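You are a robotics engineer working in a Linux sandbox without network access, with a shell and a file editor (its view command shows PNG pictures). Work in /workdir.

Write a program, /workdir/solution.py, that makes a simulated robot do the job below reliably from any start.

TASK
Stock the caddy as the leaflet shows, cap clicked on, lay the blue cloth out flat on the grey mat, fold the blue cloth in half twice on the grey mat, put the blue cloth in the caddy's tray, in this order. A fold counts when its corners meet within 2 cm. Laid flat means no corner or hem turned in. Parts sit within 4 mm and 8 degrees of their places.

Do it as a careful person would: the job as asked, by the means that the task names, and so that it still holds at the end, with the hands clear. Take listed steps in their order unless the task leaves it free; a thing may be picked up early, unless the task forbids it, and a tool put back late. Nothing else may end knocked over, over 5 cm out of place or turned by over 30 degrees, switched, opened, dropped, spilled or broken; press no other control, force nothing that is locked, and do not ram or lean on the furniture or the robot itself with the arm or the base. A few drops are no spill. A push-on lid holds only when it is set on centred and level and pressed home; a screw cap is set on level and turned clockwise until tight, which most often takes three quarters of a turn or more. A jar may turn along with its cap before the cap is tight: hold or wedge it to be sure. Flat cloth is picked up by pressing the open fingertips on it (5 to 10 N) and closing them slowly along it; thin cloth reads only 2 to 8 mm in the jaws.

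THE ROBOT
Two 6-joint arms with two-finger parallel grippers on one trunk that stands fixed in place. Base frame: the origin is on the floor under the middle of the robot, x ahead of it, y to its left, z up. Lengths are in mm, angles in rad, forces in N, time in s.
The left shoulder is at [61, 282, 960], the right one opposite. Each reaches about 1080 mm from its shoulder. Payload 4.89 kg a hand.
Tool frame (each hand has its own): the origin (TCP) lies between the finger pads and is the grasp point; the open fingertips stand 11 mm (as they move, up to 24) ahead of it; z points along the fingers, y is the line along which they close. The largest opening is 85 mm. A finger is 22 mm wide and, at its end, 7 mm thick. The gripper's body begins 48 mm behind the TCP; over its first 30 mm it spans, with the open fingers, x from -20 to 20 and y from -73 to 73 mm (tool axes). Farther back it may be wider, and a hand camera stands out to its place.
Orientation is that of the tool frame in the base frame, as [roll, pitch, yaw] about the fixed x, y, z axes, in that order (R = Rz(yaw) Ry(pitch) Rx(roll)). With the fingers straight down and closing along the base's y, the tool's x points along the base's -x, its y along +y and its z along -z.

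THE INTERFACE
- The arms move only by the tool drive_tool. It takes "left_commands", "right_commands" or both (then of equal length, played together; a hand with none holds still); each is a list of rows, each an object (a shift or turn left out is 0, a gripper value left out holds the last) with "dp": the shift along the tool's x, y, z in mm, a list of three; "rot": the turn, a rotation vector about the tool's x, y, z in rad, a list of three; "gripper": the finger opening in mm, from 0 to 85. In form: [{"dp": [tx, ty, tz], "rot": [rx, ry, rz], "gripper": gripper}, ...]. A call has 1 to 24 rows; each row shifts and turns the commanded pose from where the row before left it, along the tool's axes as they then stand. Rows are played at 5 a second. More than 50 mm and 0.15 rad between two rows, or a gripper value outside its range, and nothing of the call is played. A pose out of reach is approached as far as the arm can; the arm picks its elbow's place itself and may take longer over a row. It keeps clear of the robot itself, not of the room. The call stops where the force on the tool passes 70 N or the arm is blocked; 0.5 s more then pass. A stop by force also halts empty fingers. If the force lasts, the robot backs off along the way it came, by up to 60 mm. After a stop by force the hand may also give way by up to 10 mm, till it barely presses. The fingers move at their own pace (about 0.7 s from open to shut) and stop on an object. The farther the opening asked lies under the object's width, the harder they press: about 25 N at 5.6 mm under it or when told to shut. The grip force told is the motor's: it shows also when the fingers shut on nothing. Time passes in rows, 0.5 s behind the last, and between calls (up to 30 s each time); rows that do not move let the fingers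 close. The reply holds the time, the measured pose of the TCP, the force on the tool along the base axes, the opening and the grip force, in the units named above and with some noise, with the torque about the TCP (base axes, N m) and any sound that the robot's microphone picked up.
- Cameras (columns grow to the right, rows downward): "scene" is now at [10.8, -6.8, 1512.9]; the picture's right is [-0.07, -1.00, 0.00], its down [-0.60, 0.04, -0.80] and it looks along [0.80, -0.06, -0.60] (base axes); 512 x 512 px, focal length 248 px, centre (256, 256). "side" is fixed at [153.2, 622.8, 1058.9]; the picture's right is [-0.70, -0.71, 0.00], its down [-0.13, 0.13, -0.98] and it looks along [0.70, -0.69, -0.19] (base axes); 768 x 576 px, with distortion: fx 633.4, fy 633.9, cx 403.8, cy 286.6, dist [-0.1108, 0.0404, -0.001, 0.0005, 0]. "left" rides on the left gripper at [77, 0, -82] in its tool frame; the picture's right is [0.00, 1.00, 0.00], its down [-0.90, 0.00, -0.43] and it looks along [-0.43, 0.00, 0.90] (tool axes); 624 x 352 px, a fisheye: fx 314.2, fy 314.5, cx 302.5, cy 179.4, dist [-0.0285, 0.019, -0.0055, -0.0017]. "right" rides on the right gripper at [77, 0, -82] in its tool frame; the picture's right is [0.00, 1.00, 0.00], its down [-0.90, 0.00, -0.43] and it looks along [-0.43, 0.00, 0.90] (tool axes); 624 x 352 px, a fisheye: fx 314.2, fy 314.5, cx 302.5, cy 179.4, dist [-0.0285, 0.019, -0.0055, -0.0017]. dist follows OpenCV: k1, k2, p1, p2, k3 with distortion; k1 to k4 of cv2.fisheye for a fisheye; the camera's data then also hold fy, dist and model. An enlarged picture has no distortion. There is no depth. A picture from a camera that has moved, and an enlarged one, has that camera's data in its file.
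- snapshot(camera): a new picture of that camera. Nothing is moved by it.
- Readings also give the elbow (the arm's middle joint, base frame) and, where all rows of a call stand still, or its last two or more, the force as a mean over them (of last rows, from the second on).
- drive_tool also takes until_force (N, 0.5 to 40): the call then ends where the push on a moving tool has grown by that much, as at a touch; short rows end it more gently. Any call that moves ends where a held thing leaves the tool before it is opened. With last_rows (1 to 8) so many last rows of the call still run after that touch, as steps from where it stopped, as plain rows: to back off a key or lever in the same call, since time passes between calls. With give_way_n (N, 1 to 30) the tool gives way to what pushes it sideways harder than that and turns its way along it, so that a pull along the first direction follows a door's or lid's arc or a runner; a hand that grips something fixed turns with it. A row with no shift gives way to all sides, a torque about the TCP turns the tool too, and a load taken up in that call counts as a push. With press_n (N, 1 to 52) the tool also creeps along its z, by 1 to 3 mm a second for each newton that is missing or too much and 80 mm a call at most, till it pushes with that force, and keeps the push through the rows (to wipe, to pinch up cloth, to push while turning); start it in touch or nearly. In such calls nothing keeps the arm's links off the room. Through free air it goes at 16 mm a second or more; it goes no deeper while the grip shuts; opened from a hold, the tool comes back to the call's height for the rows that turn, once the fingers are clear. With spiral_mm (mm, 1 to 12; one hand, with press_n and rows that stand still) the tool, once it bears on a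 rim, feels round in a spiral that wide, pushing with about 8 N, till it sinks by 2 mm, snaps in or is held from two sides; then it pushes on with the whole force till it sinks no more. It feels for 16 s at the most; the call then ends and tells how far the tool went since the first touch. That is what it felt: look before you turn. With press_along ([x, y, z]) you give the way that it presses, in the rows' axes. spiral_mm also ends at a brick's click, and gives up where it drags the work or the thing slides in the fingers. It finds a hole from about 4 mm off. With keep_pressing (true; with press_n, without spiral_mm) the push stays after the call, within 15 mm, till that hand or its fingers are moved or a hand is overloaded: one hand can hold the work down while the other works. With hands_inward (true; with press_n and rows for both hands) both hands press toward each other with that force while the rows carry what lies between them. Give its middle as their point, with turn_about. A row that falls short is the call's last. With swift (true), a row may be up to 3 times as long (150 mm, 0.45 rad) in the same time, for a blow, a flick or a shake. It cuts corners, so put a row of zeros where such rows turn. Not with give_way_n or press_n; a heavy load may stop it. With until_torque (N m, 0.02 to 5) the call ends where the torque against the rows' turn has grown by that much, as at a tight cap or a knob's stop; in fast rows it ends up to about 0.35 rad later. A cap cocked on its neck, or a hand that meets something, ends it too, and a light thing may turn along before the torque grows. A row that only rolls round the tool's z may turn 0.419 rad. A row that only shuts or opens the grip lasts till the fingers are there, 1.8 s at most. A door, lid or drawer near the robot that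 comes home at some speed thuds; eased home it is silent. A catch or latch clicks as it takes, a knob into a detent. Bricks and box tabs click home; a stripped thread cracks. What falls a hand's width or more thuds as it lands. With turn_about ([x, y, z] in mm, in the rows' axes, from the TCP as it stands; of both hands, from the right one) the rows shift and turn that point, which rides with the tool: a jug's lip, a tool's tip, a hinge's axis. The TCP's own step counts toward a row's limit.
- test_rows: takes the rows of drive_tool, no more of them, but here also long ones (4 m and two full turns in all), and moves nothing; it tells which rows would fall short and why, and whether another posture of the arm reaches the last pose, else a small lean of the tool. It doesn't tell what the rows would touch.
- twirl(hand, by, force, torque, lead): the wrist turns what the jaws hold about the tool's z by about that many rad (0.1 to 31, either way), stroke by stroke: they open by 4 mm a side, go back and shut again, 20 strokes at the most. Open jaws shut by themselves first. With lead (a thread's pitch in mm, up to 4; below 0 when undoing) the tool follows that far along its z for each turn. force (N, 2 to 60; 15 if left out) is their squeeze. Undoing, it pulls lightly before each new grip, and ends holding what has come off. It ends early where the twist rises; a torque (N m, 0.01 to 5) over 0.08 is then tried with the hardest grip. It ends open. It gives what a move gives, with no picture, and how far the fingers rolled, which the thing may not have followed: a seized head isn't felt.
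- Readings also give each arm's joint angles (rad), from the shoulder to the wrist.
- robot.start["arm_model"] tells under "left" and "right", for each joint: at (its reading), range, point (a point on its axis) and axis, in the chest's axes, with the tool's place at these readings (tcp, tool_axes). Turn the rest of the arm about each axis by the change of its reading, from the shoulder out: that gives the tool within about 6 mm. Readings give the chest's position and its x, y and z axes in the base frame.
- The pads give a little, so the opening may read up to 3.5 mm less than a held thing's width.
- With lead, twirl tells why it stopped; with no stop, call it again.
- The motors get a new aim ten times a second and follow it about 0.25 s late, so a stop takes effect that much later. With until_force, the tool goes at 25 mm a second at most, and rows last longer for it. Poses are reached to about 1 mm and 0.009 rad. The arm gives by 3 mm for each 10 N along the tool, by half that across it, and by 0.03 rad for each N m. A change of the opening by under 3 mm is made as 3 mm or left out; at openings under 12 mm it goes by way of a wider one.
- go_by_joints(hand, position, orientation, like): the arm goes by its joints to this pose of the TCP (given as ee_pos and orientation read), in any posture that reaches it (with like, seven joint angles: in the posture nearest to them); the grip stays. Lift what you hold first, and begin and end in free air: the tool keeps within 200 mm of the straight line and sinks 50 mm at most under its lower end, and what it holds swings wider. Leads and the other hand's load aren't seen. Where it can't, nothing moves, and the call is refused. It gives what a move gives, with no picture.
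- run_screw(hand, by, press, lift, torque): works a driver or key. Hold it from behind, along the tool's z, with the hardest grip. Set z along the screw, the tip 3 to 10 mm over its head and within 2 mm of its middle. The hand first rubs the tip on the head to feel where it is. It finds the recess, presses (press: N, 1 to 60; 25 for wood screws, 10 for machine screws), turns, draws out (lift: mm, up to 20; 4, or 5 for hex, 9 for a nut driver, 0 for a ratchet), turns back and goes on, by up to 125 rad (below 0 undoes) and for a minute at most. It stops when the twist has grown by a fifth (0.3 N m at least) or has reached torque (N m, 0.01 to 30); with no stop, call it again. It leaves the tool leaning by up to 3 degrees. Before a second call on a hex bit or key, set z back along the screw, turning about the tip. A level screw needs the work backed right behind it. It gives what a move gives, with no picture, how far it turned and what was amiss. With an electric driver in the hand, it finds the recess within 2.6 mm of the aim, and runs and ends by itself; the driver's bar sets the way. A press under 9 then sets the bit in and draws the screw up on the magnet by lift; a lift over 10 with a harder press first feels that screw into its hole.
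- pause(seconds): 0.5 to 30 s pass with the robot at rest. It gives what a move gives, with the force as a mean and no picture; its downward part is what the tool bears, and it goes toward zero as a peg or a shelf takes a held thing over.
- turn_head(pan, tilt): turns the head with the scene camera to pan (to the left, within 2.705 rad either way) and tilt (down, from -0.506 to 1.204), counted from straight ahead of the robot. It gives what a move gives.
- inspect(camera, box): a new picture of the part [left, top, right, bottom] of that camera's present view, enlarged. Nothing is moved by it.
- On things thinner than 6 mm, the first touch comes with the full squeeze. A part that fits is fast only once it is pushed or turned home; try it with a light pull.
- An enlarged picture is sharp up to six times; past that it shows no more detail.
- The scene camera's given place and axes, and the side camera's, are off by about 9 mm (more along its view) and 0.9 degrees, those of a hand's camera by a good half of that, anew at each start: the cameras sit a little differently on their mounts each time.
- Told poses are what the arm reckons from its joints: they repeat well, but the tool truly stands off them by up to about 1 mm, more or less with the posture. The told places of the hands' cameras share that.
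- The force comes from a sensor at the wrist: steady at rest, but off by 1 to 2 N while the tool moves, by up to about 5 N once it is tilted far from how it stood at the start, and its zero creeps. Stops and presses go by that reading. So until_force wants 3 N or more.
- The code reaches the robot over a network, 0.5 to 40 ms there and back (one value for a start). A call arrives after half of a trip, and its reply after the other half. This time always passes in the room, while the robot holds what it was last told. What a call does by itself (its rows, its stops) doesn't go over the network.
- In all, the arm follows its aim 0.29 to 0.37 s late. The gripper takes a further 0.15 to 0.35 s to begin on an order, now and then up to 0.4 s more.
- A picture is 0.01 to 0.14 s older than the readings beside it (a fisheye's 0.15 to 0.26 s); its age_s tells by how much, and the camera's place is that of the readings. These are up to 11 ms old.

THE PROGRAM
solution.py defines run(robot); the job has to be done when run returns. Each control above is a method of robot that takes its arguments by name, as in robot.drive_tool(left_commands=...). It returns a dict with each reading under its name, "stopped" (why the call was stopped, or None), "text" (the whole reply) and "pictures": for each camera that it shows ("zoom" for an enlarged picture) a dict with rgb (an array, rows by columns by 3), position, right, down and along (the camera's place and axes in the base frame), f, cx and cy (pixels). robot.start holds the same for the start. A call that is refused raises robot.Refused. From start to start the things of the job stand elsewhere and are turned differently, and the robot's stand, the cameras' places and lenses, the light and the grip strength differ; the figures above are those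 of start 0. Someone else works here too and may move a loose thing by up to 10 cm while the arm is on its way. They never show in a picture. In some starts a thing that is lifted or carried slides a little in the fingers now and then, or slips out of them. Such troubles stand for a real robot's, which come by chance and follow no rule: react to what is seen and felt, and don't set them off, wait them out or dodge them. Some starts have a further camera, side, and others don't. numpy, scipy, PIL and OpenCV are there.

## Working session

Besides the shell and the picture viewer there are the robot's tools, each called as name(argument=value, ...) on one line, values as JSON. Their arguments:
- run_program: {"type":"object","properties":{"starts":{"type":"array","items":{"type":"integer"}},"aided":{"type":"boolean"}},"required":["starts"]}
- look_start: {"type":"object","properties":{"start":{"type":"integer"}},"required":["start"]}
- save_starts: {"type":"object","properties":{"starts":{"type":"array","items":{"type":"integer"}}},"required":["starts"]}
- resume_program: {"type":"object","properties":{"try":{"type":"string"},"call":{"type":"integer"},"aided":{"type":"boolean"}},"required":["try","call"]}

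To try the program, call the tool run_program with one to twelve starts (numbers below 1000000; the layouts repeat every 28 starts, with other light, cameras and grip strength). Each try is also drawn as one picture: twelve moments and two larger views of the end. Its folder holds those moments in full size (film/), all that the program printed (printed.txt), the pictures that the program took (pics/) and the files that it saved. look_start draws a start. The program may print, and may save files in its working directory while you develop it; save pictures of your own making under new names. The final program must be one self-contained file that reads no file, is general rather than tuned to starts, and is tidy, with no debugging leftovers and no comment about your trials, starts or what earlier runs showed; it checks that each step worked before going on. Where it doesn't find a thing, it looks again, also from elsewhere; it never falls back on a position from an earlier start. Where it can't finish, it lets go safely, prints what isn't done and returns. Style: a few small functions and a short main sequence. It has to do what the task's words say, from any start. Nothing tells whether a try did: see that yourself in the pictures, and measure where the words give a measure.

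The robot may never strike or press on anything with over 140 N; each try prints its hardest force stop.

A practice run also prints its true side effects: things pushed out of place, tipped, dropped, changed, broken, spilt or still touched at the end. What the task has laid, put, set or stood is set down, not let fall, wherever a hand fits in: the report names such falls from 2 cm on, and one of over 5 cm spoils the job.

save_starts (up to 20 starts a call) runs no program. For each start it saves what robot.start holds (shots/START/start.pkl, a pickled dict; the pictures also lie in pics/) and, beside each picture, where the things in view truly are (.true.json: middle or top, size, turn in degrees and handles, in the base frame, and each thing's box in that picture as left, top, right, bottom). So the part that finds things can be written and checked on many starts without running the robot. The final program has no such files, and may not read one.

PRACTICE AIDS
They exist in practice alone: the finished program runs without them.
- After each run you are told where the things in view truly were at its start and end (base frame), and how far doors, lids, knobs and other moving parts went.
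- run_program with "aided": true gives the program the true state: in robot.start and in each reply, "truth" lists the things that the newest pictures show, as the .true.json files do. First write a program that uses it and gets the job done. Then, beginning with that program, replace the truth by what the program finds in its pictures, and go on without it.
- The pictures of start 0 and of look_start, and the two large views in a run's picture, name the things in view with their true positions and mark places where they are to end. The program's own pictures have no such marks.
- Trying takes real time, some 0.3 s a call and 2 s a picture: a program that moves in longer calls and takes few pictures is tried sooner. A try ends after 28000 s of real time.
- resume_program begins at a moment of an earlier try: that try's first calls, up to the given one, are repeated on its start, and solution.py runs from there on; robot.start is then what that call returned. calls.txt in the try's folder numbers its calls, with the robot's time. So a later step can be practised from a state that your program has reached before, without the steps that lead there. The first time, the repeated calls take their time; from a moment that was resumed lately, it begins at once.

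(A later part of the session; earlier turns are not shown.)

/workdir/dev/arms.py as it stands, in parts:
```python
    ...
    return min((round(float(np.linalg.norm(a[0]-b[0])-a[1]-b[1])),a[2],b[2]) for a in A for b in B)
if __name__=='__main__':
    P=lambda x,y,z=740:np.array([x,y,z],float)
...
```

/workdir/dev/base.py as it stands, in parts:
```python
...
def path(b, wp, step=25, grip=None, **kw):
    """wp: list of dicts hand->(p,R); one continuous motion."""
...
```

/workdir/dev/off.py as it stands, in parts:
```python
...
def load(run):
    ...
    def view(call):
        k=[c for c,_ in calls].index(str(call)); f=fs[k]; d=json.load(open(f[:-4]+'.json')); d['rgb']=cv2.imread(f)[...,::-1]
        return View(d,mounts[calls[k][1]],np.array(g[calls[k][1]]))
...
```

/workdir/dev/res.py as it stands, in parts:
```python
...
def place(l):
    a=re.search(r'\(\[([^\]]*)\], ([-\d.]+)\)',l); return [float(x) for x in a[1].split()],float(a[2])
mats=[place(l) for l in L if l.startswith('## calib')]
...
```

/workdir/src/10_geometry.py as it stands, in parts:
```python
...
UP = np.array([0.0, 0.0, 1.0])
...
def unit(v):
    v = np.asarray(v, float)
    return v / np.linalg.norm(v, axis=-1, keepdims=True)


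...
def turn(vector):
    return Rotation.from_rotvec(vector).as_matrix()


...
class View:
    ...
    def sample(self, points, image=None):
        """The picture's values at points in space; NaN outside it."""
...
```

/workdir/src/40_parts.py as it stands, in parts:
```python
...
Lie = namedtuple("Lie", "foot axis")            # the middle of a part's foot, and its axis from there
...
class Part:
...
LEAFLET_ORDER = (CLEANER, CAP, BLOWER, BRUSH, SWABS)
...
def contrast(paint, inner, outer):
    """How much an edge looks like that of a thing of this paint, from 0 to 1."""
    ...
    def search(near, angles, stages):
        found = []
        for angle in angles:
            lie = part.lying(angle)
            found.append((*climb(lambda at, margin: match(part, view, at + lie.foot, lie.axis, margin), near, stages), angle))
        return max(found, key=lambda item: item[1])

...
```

```bash
cd /workdir; cat dev/pics.py dev/off.py dev/spy.py; cat /tmp/t.py; grep -n "slide\|look\|inspect\|snapshot" runs/088_start106/log.txt | head -60; ls runs/088_start106 runs/088_start106/pics | head -30
```

```text
"""python3 dev/pics.py RUN [first] [last] -> sheet of a run's pictures"""
import glob,cv2,sys,numpy as np
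fs=sorted(glob.glob(f'/workdir/runs/{sys.argv[1]}/pics/*.png'))
a=int(sys.argv[2]) if len(sys.argv)>2 else 0; b=int(sys.argv[3]) if len(sys.argv)>3 else None
fs=fs[a:b]; ims=[]; W,H=400,300
for f in fs:
    im=cv2.imread(f); s=min(W/im.shape[1],H/im.shape[0]); im=cv2.resize(im,None,fx=s,fy=s,interpolation=cv2.INTER_AREA)
    c=np.zeros((H,W,3),np.uint8); c[:im.shape[0],:im.shape[1]]=im; cv2.putText(c,f.split('/')[-1][:-4],(5,15),0,0.5,(0,255,255),1); ims.append(c)
while len(ims)%4: ims.append(ims[0]*0)
cv2.imwrite('/tmp/a.png',np.vstack([np.hstack(ims[i:i+4]) for i in range(0,len(ims),4)]))
"""offline helpers: load src and a run's pictures"""
import glob,json,re,cv2,numpy as np
G={}
exec(''.join(open(f).read()+'\n' for f in sorted(glob.glob('/workdir/src/*.py')))+'\ndef trace(*a): pass\n',G); globals().update(G)
def load(run):
    L=open(f'/workdir/runs/{run}/log.txt').read().split('\n')
    m=[np.array(eval(x)) for x in re.findall(r'\[[^\]]*,[^\]]*\]',next(l for l in L if l.startswith('## table')))][:3]
    g=eval(next(l for l in L if l.startswith('## gains'))[9:]); mounts=dict(zip(('scene','left','right'),m))
    calls=[(l.split()[0],l.split()[3][7:]) for l in L if l[:1].isdigit() and l.split()[2] in('inspe','snaps')]
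    fs=sorted(glob.glob(f'/workdir/runs/{run}/pics/*.png'),key=lambda f:int(f.split('/')[-1].split('_')[0]))
    fs=fs[len(fs)-len(calls):]
    def view(call):
        k=[c for c,_ in calls].index(str(call)); f=fs[k]; d=json.load(open(f[:-4]+'.json')); d['rgb']=cv2.imread(f)[...,::-1]
        return View(d,mounts[calls[k][1]],np.array(g[calls[k][1]]))
    return L,view

# ---------------------------------------------------------------- dev only
import time as _time, pickle as _pickle, traceback as _tb, sys as _sys
np.set_printoptions(precision=2, suppress=True, linewidth=200)
_LOG = []
def _fmt(a):
    if isinstance(a, (float, np.floating)): return f"{a:.3f}"
    if isinstance(a, tuple): return "(" + ", ".join(_fmt(x) for x in a) + ")"
    return str(a)
def trace(*a):
    with open("log.txt", "a") as f: f.write("## " + " ".join(_fmt(x) for x in a) + "\n")
class Spy:
    def __init__(s, robot):
        s.r = robot; s.start = robot.start; s.Refused = robot.Refused; s.n = 0; s.truth = {}
        open("log.txt", "w").close(); s.note(robot.start)
    def note(s, r):
        out = ""
        for t in r.get("truth", []) or []:
            key = [t.get(k) for k in ("centre", "tilt", "own_corners", "lies_open", "top_z") if k in t]
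            if s.truth.get(t["name"], [None])[0] != key and key: out += f"      T {t['name']} {key}\n"
            s.truth[t["name"]] = (key, t)
        return out
    def __getattr__(s, name):
        def call(**kw):
            s.n += 1
            r = getattr(s.r, name)(**kw)
            line = f"{s.n} {r.get('time_s')} {name[:5]} " + " ".join(f"{k.replace('_commands', '')}={len(v) if 'commands' in k else v}" for k, v in kw.items())
            for h in ("left", "right"):
                if h + "_commands" in kw or kw.get("hand") == h:
                    line += f" {h[0]}{r[h+'_ee_pos']} F{r[h+'_wrist_force']} w{r[h+'_gripper_width']} g{r[h+'_grasp_force']}"
            if name not in ("snapshot", "inspect"):
                note = r["text"].split("time_s")[0].strip()
                extra = {k: v for k, v in r.items() if k not in s.start and k != "truth" and "joints allow" not in k and "mean force" not in k}
                if note or r["stopped"] or extra: line += f" !! {(r['stopped'] or '')[:110]} | {note.replace(r['stopped'] or '@', '')} {extra or ''}"
            with open("log.txt", "a") as f: f.write(line + "\n" + s.note(r))
            return r
        return call
def peek(rig, *hands):
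    if V.get("peek"):
        c = (tip_of(rig, "left") + tip_of(rig, "right")) / 2 if span_of(rig) < 330 else tip_of(rig, "right")
        if not hands: rig.look("scene", at=grid(c - UP * 40, 150, 150))
        for h in hands: rig.look(h, at=grid(tip_of(rig, h) - UP * 20, 50, 50))
    return True
import sys,glob,json,os; sys.path.insert(0,'/workdir/dev')
from off import *
P={p.name:p for p in LEAFLET_ORDER}; res={}; got=[]
G['trace']=lambda *a: got.append(a)
half={'screen cleaner':46.5,'dust blower':56,'lens brush':47,'swab tube':41,'sprayer cap':13}
for d in sorted(glob.glob('/workdir/runs/087_*')+glob.glob('/workdir/runs/080_start11*')+glob.glob('/workdir/runs/075_start111')):
    run=os.path.basename(d); L,view=load(run); T={}; held=None
    for i,l in enumerate(L):
        if l.startswith('      T ') and not any(k in l for k in ('caddy','mat','cloth','leaflet')): T[' '.join(l.split()[1:3])]=eval(l[l.index('[['):])
        if l.startswith('## grasp'): held=' '.join(l.split()[3:5])
        if l.startswith('## state'): break
        if l.startswith('## follow'):
            v=view(next(x for x in L[i::-1] if x[:1].isdigit()).split()[0]); part=P[held]; foot=np.array(T[held][0])-UP*half[held]
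            slide_of(part,v,Lie(foot,UP)); slide_of(part,v,Lie(foot+20*UP,UP))
            res.setdefault(held,[]).append(f'{got[-2][2]:.0f},{got[-1][2]:.0f}:{got[-2][3]:.2f}')
for k,v in res.items(): print(k,*v)
111:## slide screen cleaner -1.000 0.945
117:## slide screen cleaner -3.000 0.930
191:## slide sprayer cap -1.000 0.971
197:## slide sprayer cap -1.000 0.172
273:## slide dust blower 40.000 0.957
319:## slide dust blower 40.000 0.962
483:## slide dust blower 40.000 0.952
569:## slide dust blower 38.000 0.958
614:## slide dust blower 40.000 0.962
657:## slide dust blower 38.000 0.964
702:## slide dust blower 39.000 0.960
748:## slide dust blower 38.000 0.960
795:## slide dust blower 38.000 0.956
runs/088_start106:
calls.txt
film
film.png
log.txt
pics
printed.txt
solution.py

runs/088_start106/pics:
000_left.json
000_left.png
000_right.json
000_right.png
000_scene.json
000_scene.png
000_side.json
000_side.png
005_scene.json
005_scene.png
006_zoom.json
006_zoom.png
016_right.json
016_right.png
020_right.json
020_right.png
025_right.json
025_right.png
029_right.json
029_right.png
```

```bash
cd /workdir; grep "^## " runs/088_start404/log.txt | grep -v "^## spot" | sed -n 1,140p | cut -c1-200
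```

```text
## mat 1 ([818.06 -58.49 740.19], -0.003) 133
## calib right [  1.62   6.88 -11.93  -0.01  -0.    -0.01] ([826.17 -49.68 740.12], -0.000) 447
## calib left [-2.23 -0.66 -1.17 -0.   -0.   -0.01] ([825.9  -50.12 740.17], -0.001) 444
## edge ([611.06 -20.47 740.17], -0.001)
## table [-7.032, -4.22208, 5.56369, 0.00414, -0.0001, -0.00415] [-2.23228, -0.6571, -1.17427, -0.00427, -0.00464, -0.00889] [1.62488, 6.87669, -11.92803, -0.00691, -0.00334, -0.00761]
## gains {'scene': [1.045, 1.0, 0.974], 'left': [1.056, 1.0, 0.941], 'right': [1.059, 1.0, 0.964]}
## caddy ([ 776.54 -373.4   740.17], 0.000) 0.833
## grasp left screen cleaner [1012.25  310.96  794.81] -0.262 [-0.3   0.   -0.96]
## stand True [0.6  0.57 0.1 ]
## socket screen cleaner [ 776.54 -371.9   740.17] 0.916
## grasp right screen cleaner [785.3  -28.62 795.17] 1.571 [-0.  0. -1.]
## slide screen cleaner 0.000 0.910
## slide screen cleaner -1.000 0.918
## follow ([ 776.54 -370.9   740.17], 0.022) 0.552 0.657
## gap -0.096
## home screen cleaner [0.25 0.   0.  ] 0.540
## grasp left sprayer cap [840.04 172.35 766.67] 0.262 [-0.  0. -1.]
## stand False [ 0.17 -0.25 19.2 ]
## caddy ([ 776.54 -372.9   740.17], 0.007) 0.850
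## grasp left sprayer cap [803.66  -6.5  768.81] -1.894 [ 0.54  0.   -0.84]
## stand True [0.02 0.4  5.46]
## socket sprayer cap [ 778.29 -371.9   740.17] 0.484
## grasp right sprayer cap [786.05 -32.12 766.67] 1.571 [-0.  0. -1.]
## slide sprayer cap -1.000 0.975
## slide sprayer cap -2.000 0.184
## follow ([ 776.29 -371.9   740.17], 0.000) 0.615 0.568
## gap 7.802
## gap after spiral 1.402
## home sprayer cap [1.75 1.   0.  ] 0.846
## grasp left dust blower [936.41 216.69 794.99] -0.524 [-0.52  0.   -0.85]
## stand True [ 0.18 -0.11  0.1 ]
## socket dust blower [ 776.88 -375.05  740.17] 0.913
## grasp right dust blower [787.05 -34.05 794.99] 1.571 [-0.52  0.   -0.85]
## slide dust blower 41.000 0.955
## stand False [ 11.05 -75.9   18.3 ]
## caddy ([ 777.04 -375.4   740.17], -0.015) 0.822
## grasp right dust blower [ 751.51 -220.87  771.09] -2.094 [ 0.32  0.   -0.95]
## stand True [-0.22 -0.45  0.33]
## socket dust blower [ 776.29 -372.65  740.17] 0.906
## grasp right dust blower [783.72 -30.16 794.99] 1.309 [-0.52  0.   -0.85]
## slide dust blower -2.000 0.948
## slide dust blower -2.000 0.965
## follow ([ 775.29 -374.65  740.17], -0.022) 0.457 0.533
## gap -0.000
## home dust blower [ 0.75 -1.    0.  ] 0.389
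## grasp left lens brush [869.54 226.6  796.17] 0.262 [-0.  0. -1.]
## stand True [ 0.41  0.34 -0.1 ]
## socket lens brush [ 777.13 -372.63  740.17] 0.899
## grasp right lens brush [786.3  -29.87 796.17] 1.571 [-0.  0. -1.]
## slide lens brush -2.000 0.931
## slide lens brush -2.000 0.951
## follow ([ 776.13 -375.13  740.17], 0.000) 0.723 0.743
## gap -0.300
## home lens brush [0. 3. 0.] 0.351
## grasp left swab tube [900.79 284.6  812.17] 0.000 [-0.  0. -1.]
## stand True [ 0.03 -0.03 -0.1 ]
## socket swab tube [ 777.51 -373.63  740.17] 0.835
## grasp right swab tube [786.3  -30.37 812.17] 1.571 [-0.  0. -1.]
## slide swab tube -8.000 0.000
## slide swab tube -8.000 0.000
## follow ([ 777.01 -373.13  740.17], -0.008) 0.702 0.727
## gap 32.100
## gap after spiral 12.500
## home swab tube [-11.75  14.5    0.  ] 0.121
## caddy ([ 777.54 -372.4   740.17], 0.015) 0.861
## caddy ([ 777.04 -371.9   740.17], 0.011) 0.870
## caddy ([ 777.35 -372.54  740.17], 0.014) 0.873
## caddy ([ 777.33 -372.86  740.17], 0.018) 0.870
## caddy ([ 777.33 -372.32  740.17], 0.015) 0.864
## caddy ([ 777.33 -371.83  740.17], 0.014) 0.867
## caddy ([ 777.33 -372.32  740.17], 0.015) 0.869
## caddy ([ 777.35 -373.04  740.17], 0.018) 0.870
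## caddy ([ 777.33 -372.86  740.17], 0.018) 0.865
## caddy ([ 777.85 -372.54  740.17], 0.018) 0.865
## caddy ([ 777.33 -372.33  740.17], 0.014) 0.869
## caddy ([ 777.34 -372.02  740.17], 0.015) 0.867
## caddy ([ 777.33 -371.83  740.17], 0.014) 0.865
```

```bash
cd /workdir; sed -n 255,325p runs/088_start106/log.txt | cut -c1-220; echo ......; grep -n "" runs/088_start404/log.txt | awk -F: '/grasp right swab/{f=1} f{print; n++} n>50{exit}' | cut -c1-240
```

```text
## socket dust blower [ 774.25 -372.04  740.42] 0.876
164 299.5 drive right=12 r[784.3, -33.6, 891.0] F[1.2, -0.8, 1.2] w65.1 g0.1
165 300.7 drive right=3 r[784.2, -33.6, 889.6] F[0.7, -0.5, 1.4] w65.1 g0.1
166 None snaps camera=right
167 None inspe camera=right box=[144, 0, 435, 168]
## spot dust blower ([783.67 -28.49 740.42], [0. 0. 1.]) 0.730
## grasp right dust blower [783.67 -32.67 795.24] 1.571 [-0.52  0.   -0.85]
168 302.4 drive right=4 r[784.1, -33.4, 890.5] F[0.5, -0.5, 0.7] w65.1 g0.1
169 303.6 drive right=3 r[783.2, -32.2, 890.4] F[1.3, 0.1, 0.7] w65.1 g0.1
170 308.8 drive right=23 until_force=8 r[783.7, -32.7, 796.5] F[1.0, 1.0, 1.2] w65.1 g0.0
171 310.1 drive right=3 r[783.5, -32.9, 794.8] F[1.4, 0.1, 1.6] w65.1 g0.1
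172 312.3 drive right=2 r[783.4, -33.4, 796.0] F[1.4, 0.0, 4.2] w39.5 g32.3
      T dust blower [[783.0, -29.0, 796.0], 1]
173 315.8 drive right=14 r[813.5, -222.3, 812.1] F[1.5, 0.6, 0.6] w39.5 g32.3
      T dust blower [[814.0, -218.0, 812.0], 1]
174 317.0 drive right=3 r[814.2, -221.9, 815.3] F[1.2, -0.3, -0.3] w39.5 g32.2
      T dust blower [[814.0, -218.0, 815.0], 1]
175 None snaps camera=right
## slide dust blower 40.000 0.957
176 320.8 drive right=15 r[783.9, -34.6, 854.8] F[1.3, 0.1, 0.1] w39.5 g32.3
      T dust blower [[784.0, -31.0, 855.0], 1]
177 322.0 drive right=3 r[785.1, -34.9, 854.9] F[0.4, -0.8, 0.0] w39.5 g32.7
      T dust blower [[785.0, -31.0, 855.0], 1]
178 323.4 drive right=4 r[785.3, -33.6, 854.7] F[0.8, -0.7, 1.0] w39.5 g32.2
      T dust blower [[785.0, -30.0, 855.0], 1]
179 324.6 drive right=3 r[783.8, -34.5, 854.5] F[0.7, -0.3, 1.1] w39.5 g32.6
      T dust blower [[784.0, -30.0, 855.0], 2]
180 326.7 drive right=7 until_force=4 r[784.3, -34.2, 821.8] F[0.6, -0.8, 0.9] w39.5 g32.4
      T dust blower [[785.0, -30.0, 822.0], 1]
## stand True [ -0.37   0.2  -14.2 ]
181 328.3 drive right=2 r[784.1, -34.2, 821.8] F[0.5, -0.8, 1.1] w65.5 g0.1
      T dust blower [[789.0, -31.0, 796.0], 0]
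182 330.4 drive right=7 r[785.0, -34.3, 890.4] F[0.9, 0.3, 0.2] w65.5 g0.1
183 331.6 drive right=3 r[784.2, -34.1, 890.5] F[1.3, -0.3, -0.3] w65.5 g0.0
184 335.2 drive right=15 r[598.9, -480.6, 1099.6] F[1.4, -0.3, -0.3] w65.5 g0.0
185 None inspe camera=scene box=[278, 215, 444, 303]
## caddy ([ 774.66 -372.51  740.42], 0.004) 0.850
186 None inspe camera=scene box=[64, 221, 226, 314]
## spot dust blower ([741.29 180.64 752.12], [0.91 0.33 0.24]) 0.229
## spot swab tube ([914.16 354.74 740.42], [0. 0. 1.]) 0.762
## spot lens brush ([828.66 207.74 740.42], [0. 0. 1.]) 0.788
187 None inspe camera=scene box=[182, 218, 335, 309]
## spot dust blower ([789.41 -31.01 740.42], [0. 0. 1.]) 0.824
188 341.6 drive right=16 r[908.0, -353.2, 904.5] F[1.2, 0.0, 0.3] w70.7 g0.1
189 342.8 drive right=3 r[908.0, -352.1, 905.2] F[0.7, -0.2, -0.4] w70.7 g0.1
190 None inspe camera=right box=[223, 98, 369, 254]
## socket dust blower [ 774.41 -372.51  740.42] 0.874
191 346.0 drive right=12 r[788.9, -35.6, 892.2] F[0.9, -0.7, 0.9] w65.5 g0.1
192 347.3 drive right=3 r[788.9, -34.8, 889.9] F[0.5, 0.2, 1.0] w65.5 g0.0
193 None snaps camera=right
194 None inspe camera=right box=[145, 0, 440, 165]
## spot dust blower ([788.41 -30.76 740.42], [0. 0. 1.]) 0.732
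## grasp right dust blower [788.41 -34.94 795.24] 1.571 [-0.52  0.   -0.85]
195 348.9 drive right=4 r[788.2, -34.7, 891.1] F[0.6, 0.1, 0.6] w65.5 g0.0
196 350.2 drive right=3 r[789.1, -35.0, 889.6] F[0.6, 0.1, 1.0] w65.5 g0.1
197 355.2 drive right=22 until_force=8 r[788.2, -35.5, 796.1] F[1.2, -0.4, 1.4] w65.5 g0.0
198 356.4 drive right=3 r[788.6, -35.6, 795.3] F[1.2, 0.0, 1.3] w65.5 g0.2
199 358.6 drive right=2 r[788.7, -35.3, 796.3] F[0.6, -1.4, 3.9] w38.8 g32.7
      T dust blower [[789.0, -30.0, 796.0], 1]
200 362.1 drive right=14 r[814.5, -222.1, 812.6] F[1.1, 0.0, 0.6] w38.8 g32.4
      T dust blower [[814.0, -217.0, 812.0], 1]
201 363.3 drive right=3 r[813.9, -221.9, 814.8] F[1.3, 0.4, -0.3] w38.8 g32.4
      T dust blower [[814.0, -217.0, 815.0], 2]
202 None snaps camera=right
## slide dust blower 40.000 0.962
203 367.1 drive right=15 r[784.4, -33.8, 854.1] F[1.3, 0.2, 0.2] w38.8 g33.2
      T dust blower [[785.0, -29.0, 854.0], 2]
204 368.4 drive right=3 r[784.4, -33.9, 855.1] F[0.4, 0.1, 0.2] w38.8 g33.4
      T dust blower [[785.0, -29.0, 855.0], 2]
205 369.8 drive right=4 r[784.4, -33.9, 855.1] F[0.6, 0.3, 0.0] w38.8 g32.2
206 371.8 drive right=7 until_force=4 r[784.9, -33.9, 822.0] F[0.9, 0.1, 1.4] w38.8 g32.6
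......
508:## grasp right swab tube [786.3  -30.37 812.17] 1.571 [-0.  0. -1.]
509:319 618.9 drive right=4 r[787.0, -30.6, 889.6] F[-0.4, -0.5, -0.3] w38.1 g0.1
510:320 620.2 drive right=3 r[786.0, -30.8, 890.9] F[-0.1, -0.5, -0.3] w38.1 g0.1
511:321 624.7 drive right=19 until_force=8 r[786.3, -30.5, 812.0] F[-0.5, -0.3, 0.2] w38.1 g0.1
512:322 626.4 drive right=2 r[786.3, -30.5, 812.1] F[-0.3, -0.2, 0.5] w20.8 g43.5
513:      T swab tube [[786.0, -30.0, 781.0], 0]
514:323 630.0 drive right=14 r[820.5, -219.0, 828.9] F[-0.3, -0.1, 0.0] w20.8 g43.5
515:      T swab tube [[820.0, -208.0, 782.0], 3]
516:324 631.3 drive right=3 r[819.6, -219.4, 828.9] F[-0.4, -0.1, -0.3] w20.8 g43.5
517:      T swab tube [[819.0, -208.0, 782.0], 4]
518:325 None snaps camera=right
519:## slide swab tube -8.000 0.000
520:326 636.0 drive right=19 r[839.1, -460.2, 834.8] F[-0.5, 0.1, -0.2] w20.8 g43.4
521:      T swab tube [[839.0, -440.0, 790.0], 20]
522:      T screen care caddy [[800.0, -375.0, 753.0], 0]
523:327 637.3 drive right=3 r[839.1, -460.1, 834.9] F[-0.6, -0.3, -0.2] w20.8 g43.5
524:      T swab tube [[839.0, -440.0, 790.0], 19]
525:328 None snaps camera=right
526:## slide swab tube -8.000 0.000
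527:329 None snaps camera=right
528:## follow ([ 777.01 -373.13  740.17], -0.008) 0.702 0.727
529:330 640.4 drive right=9 r[909.3, -460.3, 858.5] F[-0.6, -0.4, -0.3] w20.8 g44.0
530:      T lens brush [[910.0, -410.0, 791.0], 1]
531:      T swab tube [[910.0, -440.0, 814.0], 19]
532:331 641.7 drive right=3 r[909.4, -461.4, 859.4] F[-0.4, -0.6, -0.4] w20.8 g44.1
533:      T lens brush [[910.0, -411.0, 791.0], 0]
534:      T swab tube [[909.0, -441.0, 815.0], 20]
535:332 643.2 drive right=4 r[909.4, -460.2, 859.4] F[-0.5, -0.2, -0.4] w20.8 g43.4
536:      T lens brush [[910.0, -411.0, 791.0], 1]
537:      T swab tube [[910.0, -440.0, 815.0], 19]
538:333 644.6 drive right=3 r[909.4, -460.2, 859.3] F[-0.6, -0.1, -0.5] w20.8 g43.6
539:      T swab tube [[909.0, -440.0, 815.0], 19]
540:334 646.1 drive right=13 until_force=8 r[909.3, -460.4, 848.2] F[-0.3, -0.6, 0.5] w20.8 g43.8 !! stopped in row 5 (right hand): the force on the tool changed by as much as was asked; the commanded pose now l |  {'stopped in row 5 (right
541:      T lens brush [[910.0, -411.0, 791.0], 0]
542:      T swab tube [[909.0, -440.0, 803.0], 20]
543:## gap 32.100
544:335 656.0 drive right=2 press_n=9 spiral_mm=5 r[905.6, -463.6, 828.6] F[-0.5, -0.6, 1.7] w20.8 g44.0 !! stopped in row 2 (right hand): it sank and bears again, or is held from two sides; the commanded pose is now t |  {'the right tool w
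545:      T screen cleaner [[909.0, -290.0, 790.0], 0]
546:      T dust blower [[911.0, -351.0, 800.0], 0]
547:      T lens brush [[911.0, -406.0, 791.0], 0]
548:      T swab tube [[904.0, -441.0, 785.0], 23]
549:      T sprayer cap [[909.0, -290.0, 829.0], 0]
550:      T screen care caddy [[801.0, -372.0, 753.0], 0]
551:## gap after spiral 12.500
552:336 657.5 drive right=2 r[905.6, -463.6, 828.6] F[-0.4, -0.3, 0.1] w34.4 g0.1
553:      T swab tube [[899.0, -444.0, 784.0], 30]
554:337 659.7 drive right=7 r[906.0, -463.6, 889.9] F[-0.2, -0.1, -0.3] w34.4 g0.1
555:      T swab tube [[891.0, -450.0, 779.0], 47]
556:338 661.4 drive right=5 r[905.3, -463.3, 905.8] F[-0.5, -0.8, -0.3] w70.4 g0.0
557:339 662.7 drive right=3 r[905.1, -463.2, 904.7] F[-0.4, -0.6, -0.2] w70.4 g0.2
558:340 None inspe camera=right box=[233, 86, 368, 231]
```

```bash
cd /workdir; cat > /tmp/show.py <<'E'
import sys; sys.path.insert(0,'/workdir/dev')
from off import *
ims=[]
for a in sys.argv[1:]:
    run,k=a.split(':'); L,view=load(run)
    idx=[i for i,l in enumerate(L) if l.startswith('## slide')][int(k)]
    call=next(x for x in L[idx::-1] if x[:1].isdigit()).split()[0]
    v=view(call); im=np.nan_to_num(v.rgb).clip(0,255).astype(np.uint8)[...,::-1].copy()
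    cv2.putText(im,a+' '+L[idx][9:],(5,15),0,0.5,(0,255,255),1); ims.append(im)
while len(ims)%2: ims.append(ims[0]*0)
cv2.imwrite('/tmp/a.png',np.vstack([np.hstack(ims[i:i+2]) for i in range(0,len(ims),2)]))
E
python3 /tmp/show.py 088_start106:4 088_start104:4 088_start400:4 088_start404:4 088_start404:9 088_start404:10
```

```text
(no output)
```

View /tmp/a.png

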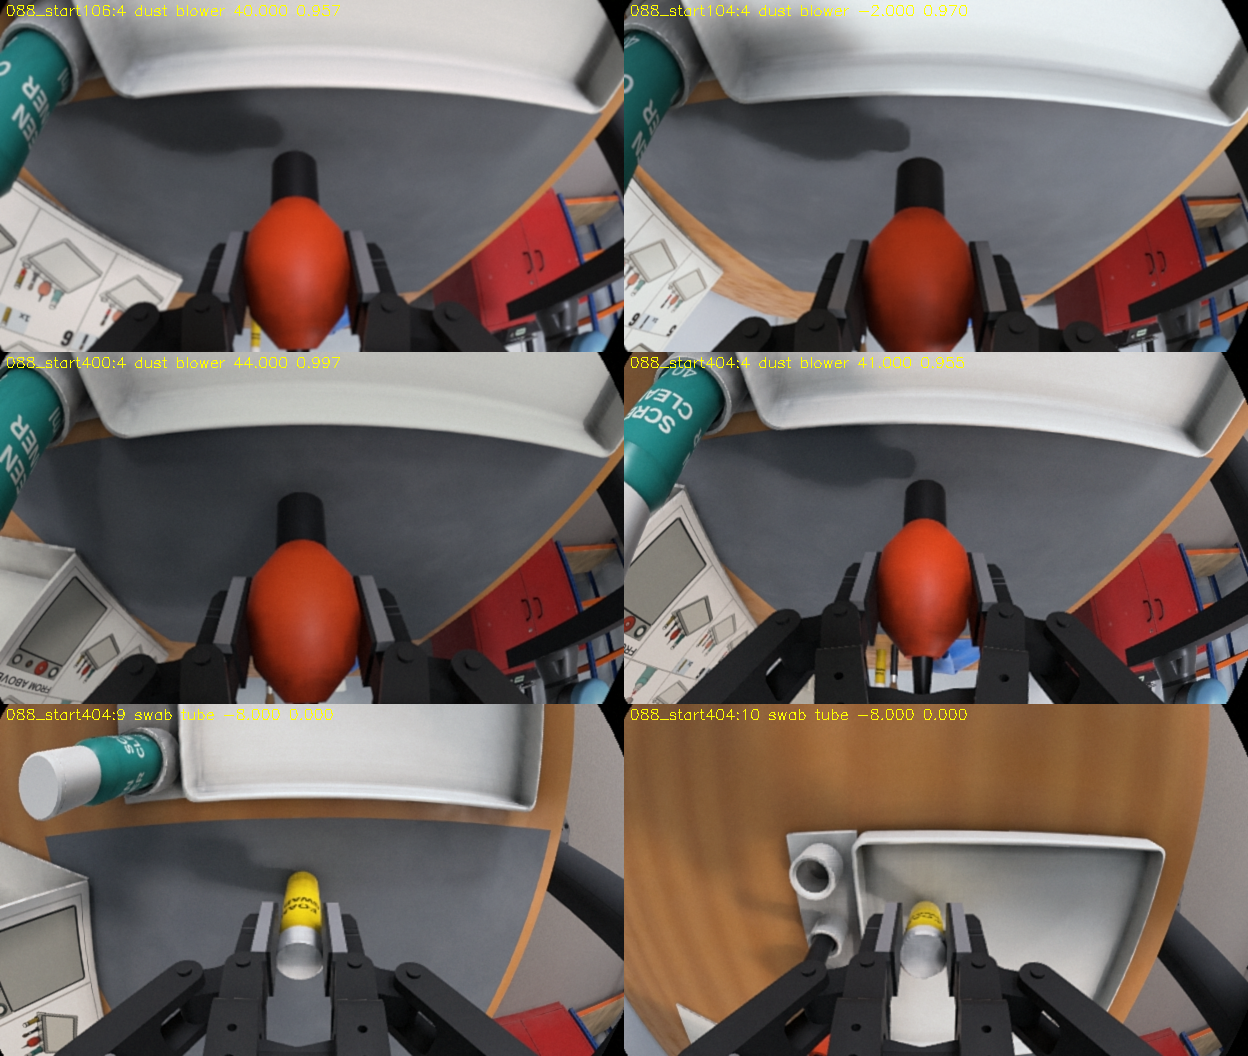

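```bash
cd /workdir; python3 /tmp/show.py 088_start402:0 088_start402:1 088_start402:2 088_start402:3 088_start402:6 088_start402:7 088_start402:8 088_start402:9; cat dev/slides.py; python3 dev/slides.py 60 | tail -60
```

```text
"""slides of held parts in the fingers, and slips, from aided logs"""
import glob,re,sys,os,numpy as np
for d in sorted(glob.glob('/workdir/runs/*')):
    if not os.path.exists(d+'/log.txt') or int(d.split('/')[-1][:3])<int(sys.argv[1]): continue
    T={}; held=None; pend=None; base=None; L=open(d+'/log.txt').read().split('\n')
    recs=[]
    for l in L:
        if l.startswith('      T ') and not any(k in l for k in ('caddy','mat','cloth','leaflet')):
            T={**T,' '.join(l.split()[1:3]):eval(l[l.index('[['):])}
            if recs: recs[-1][1]=T
        elif l[:1].isdigit() or l.startswith('## '): recs.append([l,T])
    for l,T in recs:
        if l.startswith('## grasp'): held=' '.join(l.split()[3:5]); base=None; tl=None; continue
        m=re.search(r' [lr](\[[^\]]*\]) F\[[^\]]*\] w([\d.]+) g([\d.]+)',l)
        if not m or held is None or held not in T: continue
        p=np.array(eval(m[1])); w=float(m[2]); g=float(m[3]); t=float(l.split()[1])
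        if 'left the tool' in l:
            print(d[14:],'SLIP',held,'call',l.split()[0],f'after {t-t0:.0f}s tcp',p,'rise',round(p[2]-z0),'part',T[held]); held=None; continue
        if g>10 and w>5:
            dz=T[held][0][2]-p[2]
            if base is None: base=dz; t0=t; z0=p[2]
            elif abs(dz-base)>4: print(d[14:],'slide',held,'call',l.split()[0],f'after {t-t0:.0f}s',round(dz-base),'tcp',p,'rise',round(p[2]-z0),'part',T[held]); base=dz
        elif base is not None: held=None
072_start5 slide sprayer cap call 23 after 8s -14 tcp [769.9 -23.4 793. ] rise 25 part [[782.0, -29.0, 764.0], 172]
072_start5 SLIP sprayer cap call 53 after 37s tcp [784.4 -31.4 783.2] rise 16 part [[789.0, -64.0, 752.0], 89]
072_start5 slide sprayer cap call 98 after 6s 5 tcp [770.8 -38.3 786. ] rise 19 part [[784.0, -30.0, 777.0], 1]
074_start5 slide sprayer cap call 13 after 7s 4 tcp [790.4 -42.9 785.6] rise 19 part [[783.0, -30.0, 776.0], 93]
074_start5 slide sprayer cap call 45 after 6s 4 tcp [790.8 -42.7 787.6] rise 21 part [[783.0, -29.0, 777.0], 1]
075_start101 slide dust blower call 178 after 5s 11 tcp [789.8 -35.8 810.9] rise 40 part [[786.0, -28.0, 815.0], 6]
075_start104 SLIP dust blower call 147 after 4s tcp [797.9  22.8 813.8] rise 18 part [[758.0, 23.0, 764.0], 85]
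075_start104 slide dust blower call 168 after 4s 7 tcp [789.4 -27.  813.4] rise 44 part [[786.0, -32.0, 815.0], 7]
075_start107 SLIP sprayer cap call 100 after 4s tcp [783.7 -32.1 789.9] rise 22 part [[786.0, -20.0, 755.0], 14]
075_start107 slide sprayer cap call 120 after 5s 4 tcp [ 836.4 -291.1  805.4] rise 39 part [[836.0, -290.0, 796.0], 0]
075_start111 slide screen cleaner call 77 after 5s -14 tcp [ 837.7 -290.8  838.3] rise 42 part [[838.0, -290.0, 816.0], 1]
080_start112 slide screen cleaner call 55 after 6s -11 tcp [812.5  84.1 817.5] rise 23 part [[810.0, 84.0, 799.0], 1]
080_start112 SLIP dust blower call 144 after 3s tcp [878.6 153.  820.9] rise 24 part [[859.0, 80.0, 764.0], 82]
080_start112 slide dust blower call 165 after 5s 6 tcp [788.3 -26.1 814.1] rise 44 part [[785.0, -32.0, 814.0], 5]
080_start116 slide screen cleaner call 77 after 4s -5 tcp [ 839.3 -290.8  837.4] rise 42 part [[839.0, -290.0, 823.0], 1]
080_start117 SLIP dust blower call 185 after 2s tcp [ 812.4 -197.3  813.2] rise 17 part [[728.0, -199.0, 764.0], 83]
080_start117 slide dust blower call 203 after 4s 6 tcp [783.6 -26.3 813.6] rise 44 part [[786.0, -32.0, 814.0], 6]
080_start117 slide swab tube call 289 after 6s -16 tcp [781.2 -32.  828.7] rise 17 part [[795.0, -32.0, 782.0], 2]
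080_start120 slide screen cleaner call 55 after 6s -30 tcp [785.4 -29.2 824.8] rise 30 part [[785.0, -29.0, 787.0], 2]
080_start120 slide screen cleaner call 57 after 8s 5 tcp [783.3 -32.4 823.1] rise 28 part [[783.0, -32.0, 790.0], 1]
080_start120 SLIP dust blower call 137 after 46s tcp [782.9 -34.3 813.8] rise 47 part [[747.0, -76.0, 765.0], 77]
080_start120 slide dust blower call 154 after 4s 7 tcp [783.7 -26.2 813. ] rise 43 part [[785.0, -32.0, 814.0], 6]
080_start120 slide lens brush call 233 after 5s 14 tcp [ 699.6 -102.5  811.2] rise 43 part [[705.0, -122.0, 805.0], 1]
087_start121 SLIP dust blower call 144 after 47s tcp [867.2 137.1 812.8] rise 46 part [[808.0, 179.0, 764.0], 81]
087_start121 slide dust blower call 165 after 4s 13 tcp [788.1 -24.8 812.1] rise 41 part [[784.0, -31.0, 818.0], 6]
087_start266 slide screen cleaner call 75 after 5s -22 tcp [ 839.3 -289.5  836.1] rise 41 part [[839.0, -283.0, 806.0], 2]
088_start104 SLIP sprayer cap call 106 after 51s tcp [796.3   3.1 787.1] rise -8 part [[821.0, 54.0, 753.0], 0]
088_start104 slide sprayer cap call 151 after 15s 4 tcp [ 910.1 -291.9  886.4] rise 121 part [[910.0, -291.0, 878.0], 0]
088_start106 slide dust blower call 281 after 5s 14 tcp [787.3 -34.1 812.5] rise 41 part [[783.0, -26.0, 819.0], 6]
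088_start106 slide dust blower call 335 after 4s 13 tcp [788.7 -35.4 813.2] rise 42 part [[785.0, -28.0, 819.0], 6]
088_start111 SLIP dust blower call 156 after 5s tcp [785.  -24.6 813. ] rise 17 part [[798.0, 14.0, 796.0], 11]
088_start115 slide dust blower call 256 after 5s 8 tcp [786.6 -36.1 811.9] rise 41 part [[785.0, -28.0, 813.0], 6]
088_start115 SLIP dust blower call 356 after 7s tcp [795.6 -99.9 854.8] rise 58 part [[796.0, -240.0, 764.0], 82]
088_start115 slide dust blower call 373 after 4s 10 tcp [784.3 -23.  813.4] rise 42 part [[786.0, -31.0, 816.0], 7]
088_start120 slide screen cleaner call 76 after 4s -21 tcp [ 815.9 -219.5  816.8] rise 22 part [[816.0, -215.0, 788.0], 2]
088_start120 slide lens brush call 257 after 5s 13 tcp [ 700.1 -101.6  808.2] rise 39 part [[706.0, -123.0, 800.0], 0]
088_start120 slide lens brush call 276 after 3s -8 tcp [ 812.6 -219.1  810. ] rise 14 part [[812.0, -214.0, 792.0], 1]
088_start266 slide lens brush call 223 after 4s -9 tcp [ 816.5 -216.   810.6] rise 14 part [[816.0, -218.0, 792.0], 0]
088_start400 slide dust blower call 283 after 4s 11 tcp [ 710.  -120.9  812.3] rise 42 part [[702.0, -119.0, 817.0], 6]
088_start400 slide dust blower call 330 after 5s 6 tcp [ 707.5 -124.2  812.7] rise 43 part [[704.0, -119.0, 813.0], 6]
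088_start403 SLIP sprayer cap call 126 after 2s tcp [ 805.5 -175.2  786.7] rise 20 part [[799.0, -121.0, 753.0], 0]
088_start404 SLIP sprayer cap call 102 after 3s tcp [786.3 -30.1 786.2] rise 19 part [[799.0, -11.0, 756.0], 68]
088_start404 slide sprayer cap call 119 after 4s 9 tcp [789.8 -13.8 794.1] rise 25 part [[785.0, -31.0, 786.0], 2]
088_start404 SLIP dust blower call 193 after 7s tcp [ 797.1 -110.1  856. ] rise 59 part [[751.0, -228.0, 764.0], 82]
088_start404 slide dust blower call 209 after 4s 11 tcp [782.8 -23.7 812.4] rise 41 part [[787.0, -32.0, 816.0], 6]
088_start404 slide swab tube call 323 after 4s -16 tcp [ 820.5 -219.   828.9] rise 17 part [[820.0, -208.0, 782.0], 3]
088_start405 slide dust blower call 170 after 4s 6 tcp [780.6 -30.2 813.8] rise 17 part [[786.0, -30.0, 819.0], 5]
```

View /tmp/a.png

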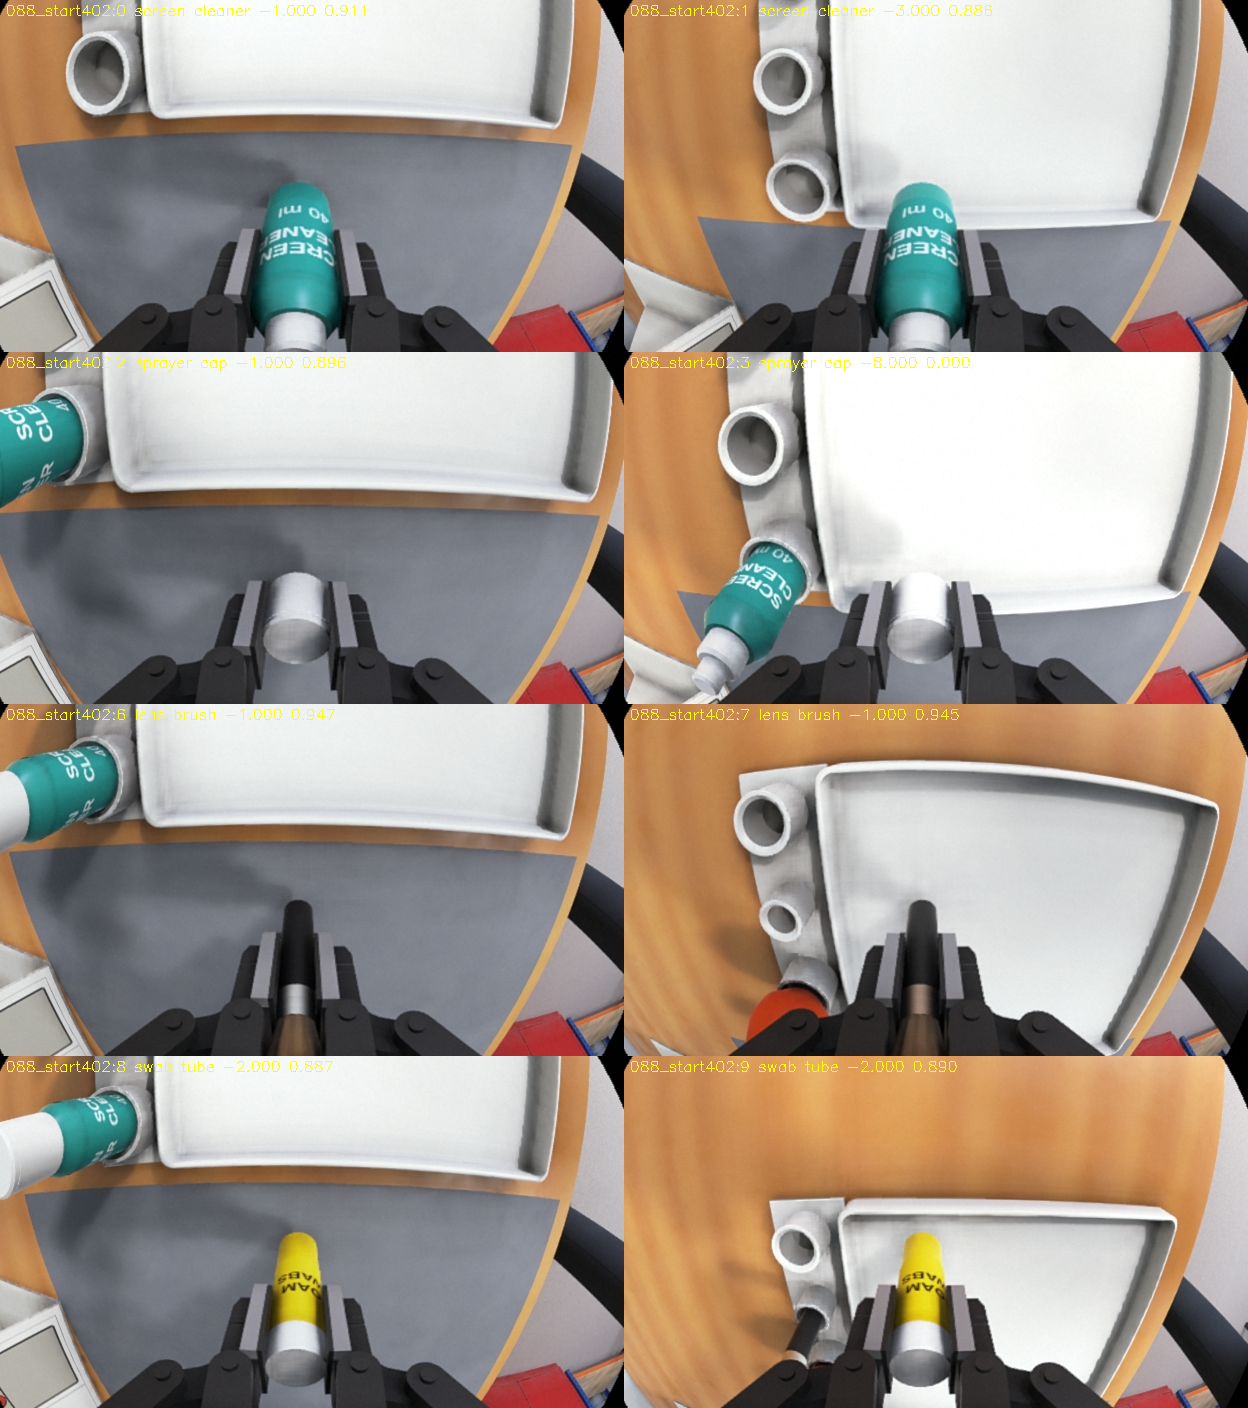

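```bash
cd /workdir; cat > /tmp/t2.py <<'E'
import sys,glob,json,os,re; sys.path.insert(0,'/workdir/dev')
from off import *
P={p.name:p for p in LEAFLET_ORDER}; res={}
half={'screen cleaner':46.5,'dust blower':56,'lens brush':47,'swab tube':41,'sprayer cap':13}
def edges_of(part,view,lie):
    paint,z,r,_=part.shape[0]; out=[]
    across = unit(np.cross(lie.axis, view.position - lie.foot))
    front=np.array([turn(a*lie.axis)@np.cross(across,lie.axis) for a in (-0.4,0,0.4)])
    for end,way in ((0,-1),(-1,1)):
        s=np.arange(-14.,15)
        inner,outer=(view.sample(lie.foot+r[end]*front+(z[end]+way*(s+d))[:,None,None]*lie.axis) for d in (-2.5,2.5))
        e=ndimage.gaussian_filter1d(np.nan_to_num(contrast(paint,inner,outer)).mean(1),1.5)
        out.append((s[np.argmax(e)],e.max()))
    return out
def cases(pattern):
  for d in sorted(glob.glob('/workdir/runs/'+pattern)):
    run=os.path.basename(d); L,view=load(run); T={}; held=None; lie=None; tcp=None; n=0
    for i,l in enumerate(L):
        if l.startswith('      T ') and not any(k in l for k in ('caddy','mat','cloth','leaflet')): T[' '.join(l.split()[1:3])]=eval(l[l.index('[['):])
        if l.startswith('## spot'):
            m=re.findall(r'\[([^\]]*)\]',l); T['spot '+' '.join(l.split()[2:4])]=np.array(m[0].split(),float)
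        if l.startswith('## grasp'): held=' '.join(l.split()[3:5]); yaw=float(l.split(']')[1].split()[0]); off=None; n=0
        m=re.search(r' r(\[[^\]]*\]) F\[[^\]]*\] w([\d.]+) g([\d.]+)',l)
        if m:
            tcp=np.array(eval(m[1]))
            if held and off is None and float(m[3])>10: off=turn(UP*(np.pi/2-yaw))@(T['spot '+held]-tcp); off[0]=0
        if l.startswith('## state'): break
        if l.startswith('## slide') or (l.startswith('## follow') and run<'088'):
            v=view(next(x for x in L[i::-1] if x[:1].isdigit()).split()[0])
            true=np.array(T[held][0])-UP*half[held]-tcp-off
            n+=1
            yield run,held,n if run>'088' else 2,v,Lie(tcp+off,UP),true,T[held][1]
if __name__=='__main__':
  for pat in ('087_*','088_*'):
    for run,held,n,v,lie,true,tilt in cases(pat):
        e=edges_of(P[held],v,lie)
        res.setdefault((held,n),[]).append(f'{e[0][0]:.0f}:{e[0][1]:.1f}/{e[1][0]:.0f}:{e[1][1]:.1f}'+(f'<{run[-3:]} {true.round()} {tilt}>' if np.linalg.norm(true)>4 or tilt>3 else ''))
  for k,v in sorted(res.items()): print(k,*v,'\n')
E
python3 /tmp/t2.py
```

```text
('dust blower', 1) -2:0.9/1:0.9 -2:0.9/1:0.9 -2:0.9/1:0.8 -2:0.9/1:0.8 -2:0.9/1:0.8 -1:0.9/1:0.8 -2:0.9/1:0.9 -2:0.9/1:0.9 -2:0.9/1:0.8 -1:0.9/1:0.9 -1:0.9/1:0.9 -1:0.8/1:0.9 -1:0.8/0:0.8 -1:0.8/1:0.9 -1:0.8/1:0.8 -1:0.8/1:0.9 -1:0.8/1:0.8 -1:0.8/0:0.8 -1:0.8/1:0.9 -1:0.8/1:0.8 -2:0.8/1:0.9 -1:0.8/1:0.8 -1:0.9/1:0.9 -2:0.9/1:0.8 -1:0.9/1:0.9 -2:0.9/2:0.9 -2:0.9/2:0.9 -2:0.9/1:0.9 -1:0.9/0:0.9 -3:0.9/2:0.8 -3:0.9/2:0.8 -2:0.9/1:0.8 -2:0.9/1:0.9 -2:0.9/1:0.8 -2:0.9/1:0.8 -1:0.9/0:0.8 

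('dust blower', 2) -2:0.9/1:0.8 -2:0.9/1:0.8 -2:0.9/2:0.8 -2:0.9/2:0.8 -1:0.9/1:0.8 -2:0.9/2:0.8 -2:0.9/1:0.8 -1:0.9/1:0.8 -2:0.9/1:0.8 -1:0.9/1:0.8 -1:0.9/1:0.9 -2:0.9/1:0.8 -2:0.9/1:0.8 -1:0.9/1:0.8 -1:0.9/1:0.8 -2:0.9/1:0.8 -2:0.9/2:0.8 -2:0.9/2:0.8 -2:0.9/1:0.8 -2:0.9/2:0.8 -1:0.9/0:0.8 

('lens brush', 1) -1:0.9/0:0.9 -1:0.9/-1:0.9 0:0.9/-5:0.9<120 [-1.  5. -8.] 1> 12:0.9/-14:1.0<266 [-0. -2. -9.] 0> -1:0.9/0:0.9 -2:0.9/-1:0.9 -2:0.9/0:0.9 0:0.9/-1:0.9 -2:0.9/0:0.9 0:0.9/-2:0.9 

('lens brush', 2) 0:0.9/-1:0.9 0:0.9/-1:0.9 -1:0.9/0:0.9 -1:0.9/-1:0.9 1:0.9/-2:0.9 0:0.9/-1:0.9 -1:0.9/-1:0.9 -1:0.9/-1:0.9 0:0.9/-1:0.9 -1:0.9/0:0.9 -3:0.9/0:0.9 -1:0.9/-1:0.9 -1:0.9/-1:0.9 0:0.9/-1:0.9 0:0.9/-5:0.8<120 [-1.  4. -9.] 1> -1:0.9/0:0.9 -1:0.9/0:0.9 -1:0.9/0:0.9 0:0.9/-1:0.9 -2:0.9/0:0.9 0:0.9/-3:0.9 

('screen cleaner', 1) -1:0.9/2:0.9 -1:0.9/2:0.9 2:0.8/1:0.9 1:0.9/1:0.9 10:0.9/-14:0.0<120 [  0.   4. -20.] 2> -1:0.9/2:0.9 -3:0.9/3:0.9 -1:0.8/3:0.8 -2:0.8/2:0.9 -1:0.8/2:0.9 -1:0.9/2:0.9 -1:0.8/3:0.7 -1:0.9/1:0.9 

('screen cleaner', 2) -3:0.9/2:0.9 -1:0.9/1:0.9 -2:0.9/3:0.8 -4:0.9/2:0.9 -2:0.9/1:0.9 -3:0.9/2:0.9 1:0.9/-11:0.9<266 [ -0.   7. -21.] 2> 2:0.8/-2:0.9 -2:0.9/2:0.9 -3:0.9/3:0.8 -3:0.9/2:0.8 -2:0.9/1:0.9 -2:0.9/1:0.9 -2:0.9/1:0.9 -3:0.9/3:0.8 0:0.8/1:0.9 -2:0.9/2:0.9 -3:0.9/2:0.9 -4:0.9/3:0.9 -4:0.8/4:0.8 -3:0.8/2:0.9 -3:0.8/3:0.8 -3:0.7/2:0.8 -2:0.8/3:0.7 -1:0.9/1:0.9 

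('sprayer cap', 1) 0:0.9/2:0.7 -1:0.9/2:0.8 0:0.9/9:0.3 0:0.9/2:0.3 -1:0.9/3:0.4 -1:0.9/3:0.6 -1:0.9/4:0.4 0:0.9/2:0.5 -1:0.9/3:0.3 -1:0.9/2:0.5 -1:1.0/3:0.9 1:0.9/1:0.5 

('sprayer cap', 2) -14:0.0/1:0.4 -1:0.1/2:0.5 -2:0.1/4:0.3 -14:0.0/3:0.2 -14:0.0/1:0.4 -2:0.0/2:0.6 -2:0.1/3:0.6 -14:0.0/1:0.5 -1:0.1/2:0.4 -1:0.2/2:0.7 -14:0.0/2:0.4 1:0.0/1:0.6 0:0.0/2:0.8 -1:0.2/2:0.8 0:0.1/8:0.3 -1:0.1/2:0.2 -14:0.0/2:0.4 -2:0.0/3:0.6 -1:0.2/4:0.4 -1:0.0/2:0.5 -2:0.0/3:0.3 -1:0.2/2:0.5 -1:0.2/2:0.9 1:0.0/0:0.4 

('swab tube', 1) -2:0.9/0:0.9 -1:0.8/-2:0.9 -2:0.9/-1:0.9 0:0.9/-1:0.9 -2:0.9/-1:0.9 -2:0.8/0:0.9 -2:0.8/0:0.9 -14:0.1/-2:0.9<404 [ -1.  11. -16.] 4> -1:0.9/-2:0.9 

('swab tube', 2) -3:0.9/-1:0.9 -2:0.9/-1:0.9 -4:0.9/1:0.9 -2:0.3/-1:0.3 -2:0.9/-2:0.9 0:0.8/-2:0.9 -2:0.9/-1:0.9 -3:0.9/0:0.9 1:0.8/-4:0.9 -2:0.9/-1:0.9 -1:0.9/-2:0.9 -2:0.9/-1:0.9 -3:0.9/0:0.9 -1:0.9/-1:0.9 -2:0.9/-1:0.9 -2:0.8/-1:0.9 -1:0.8/-1:0.9 -2:0.8/0:0.9 -1:0.8/-2:0.9 -14:0.0/-3:0.9<404 [ -0.  20. -14.] 19> -1:0.9/-2:0.9 
```

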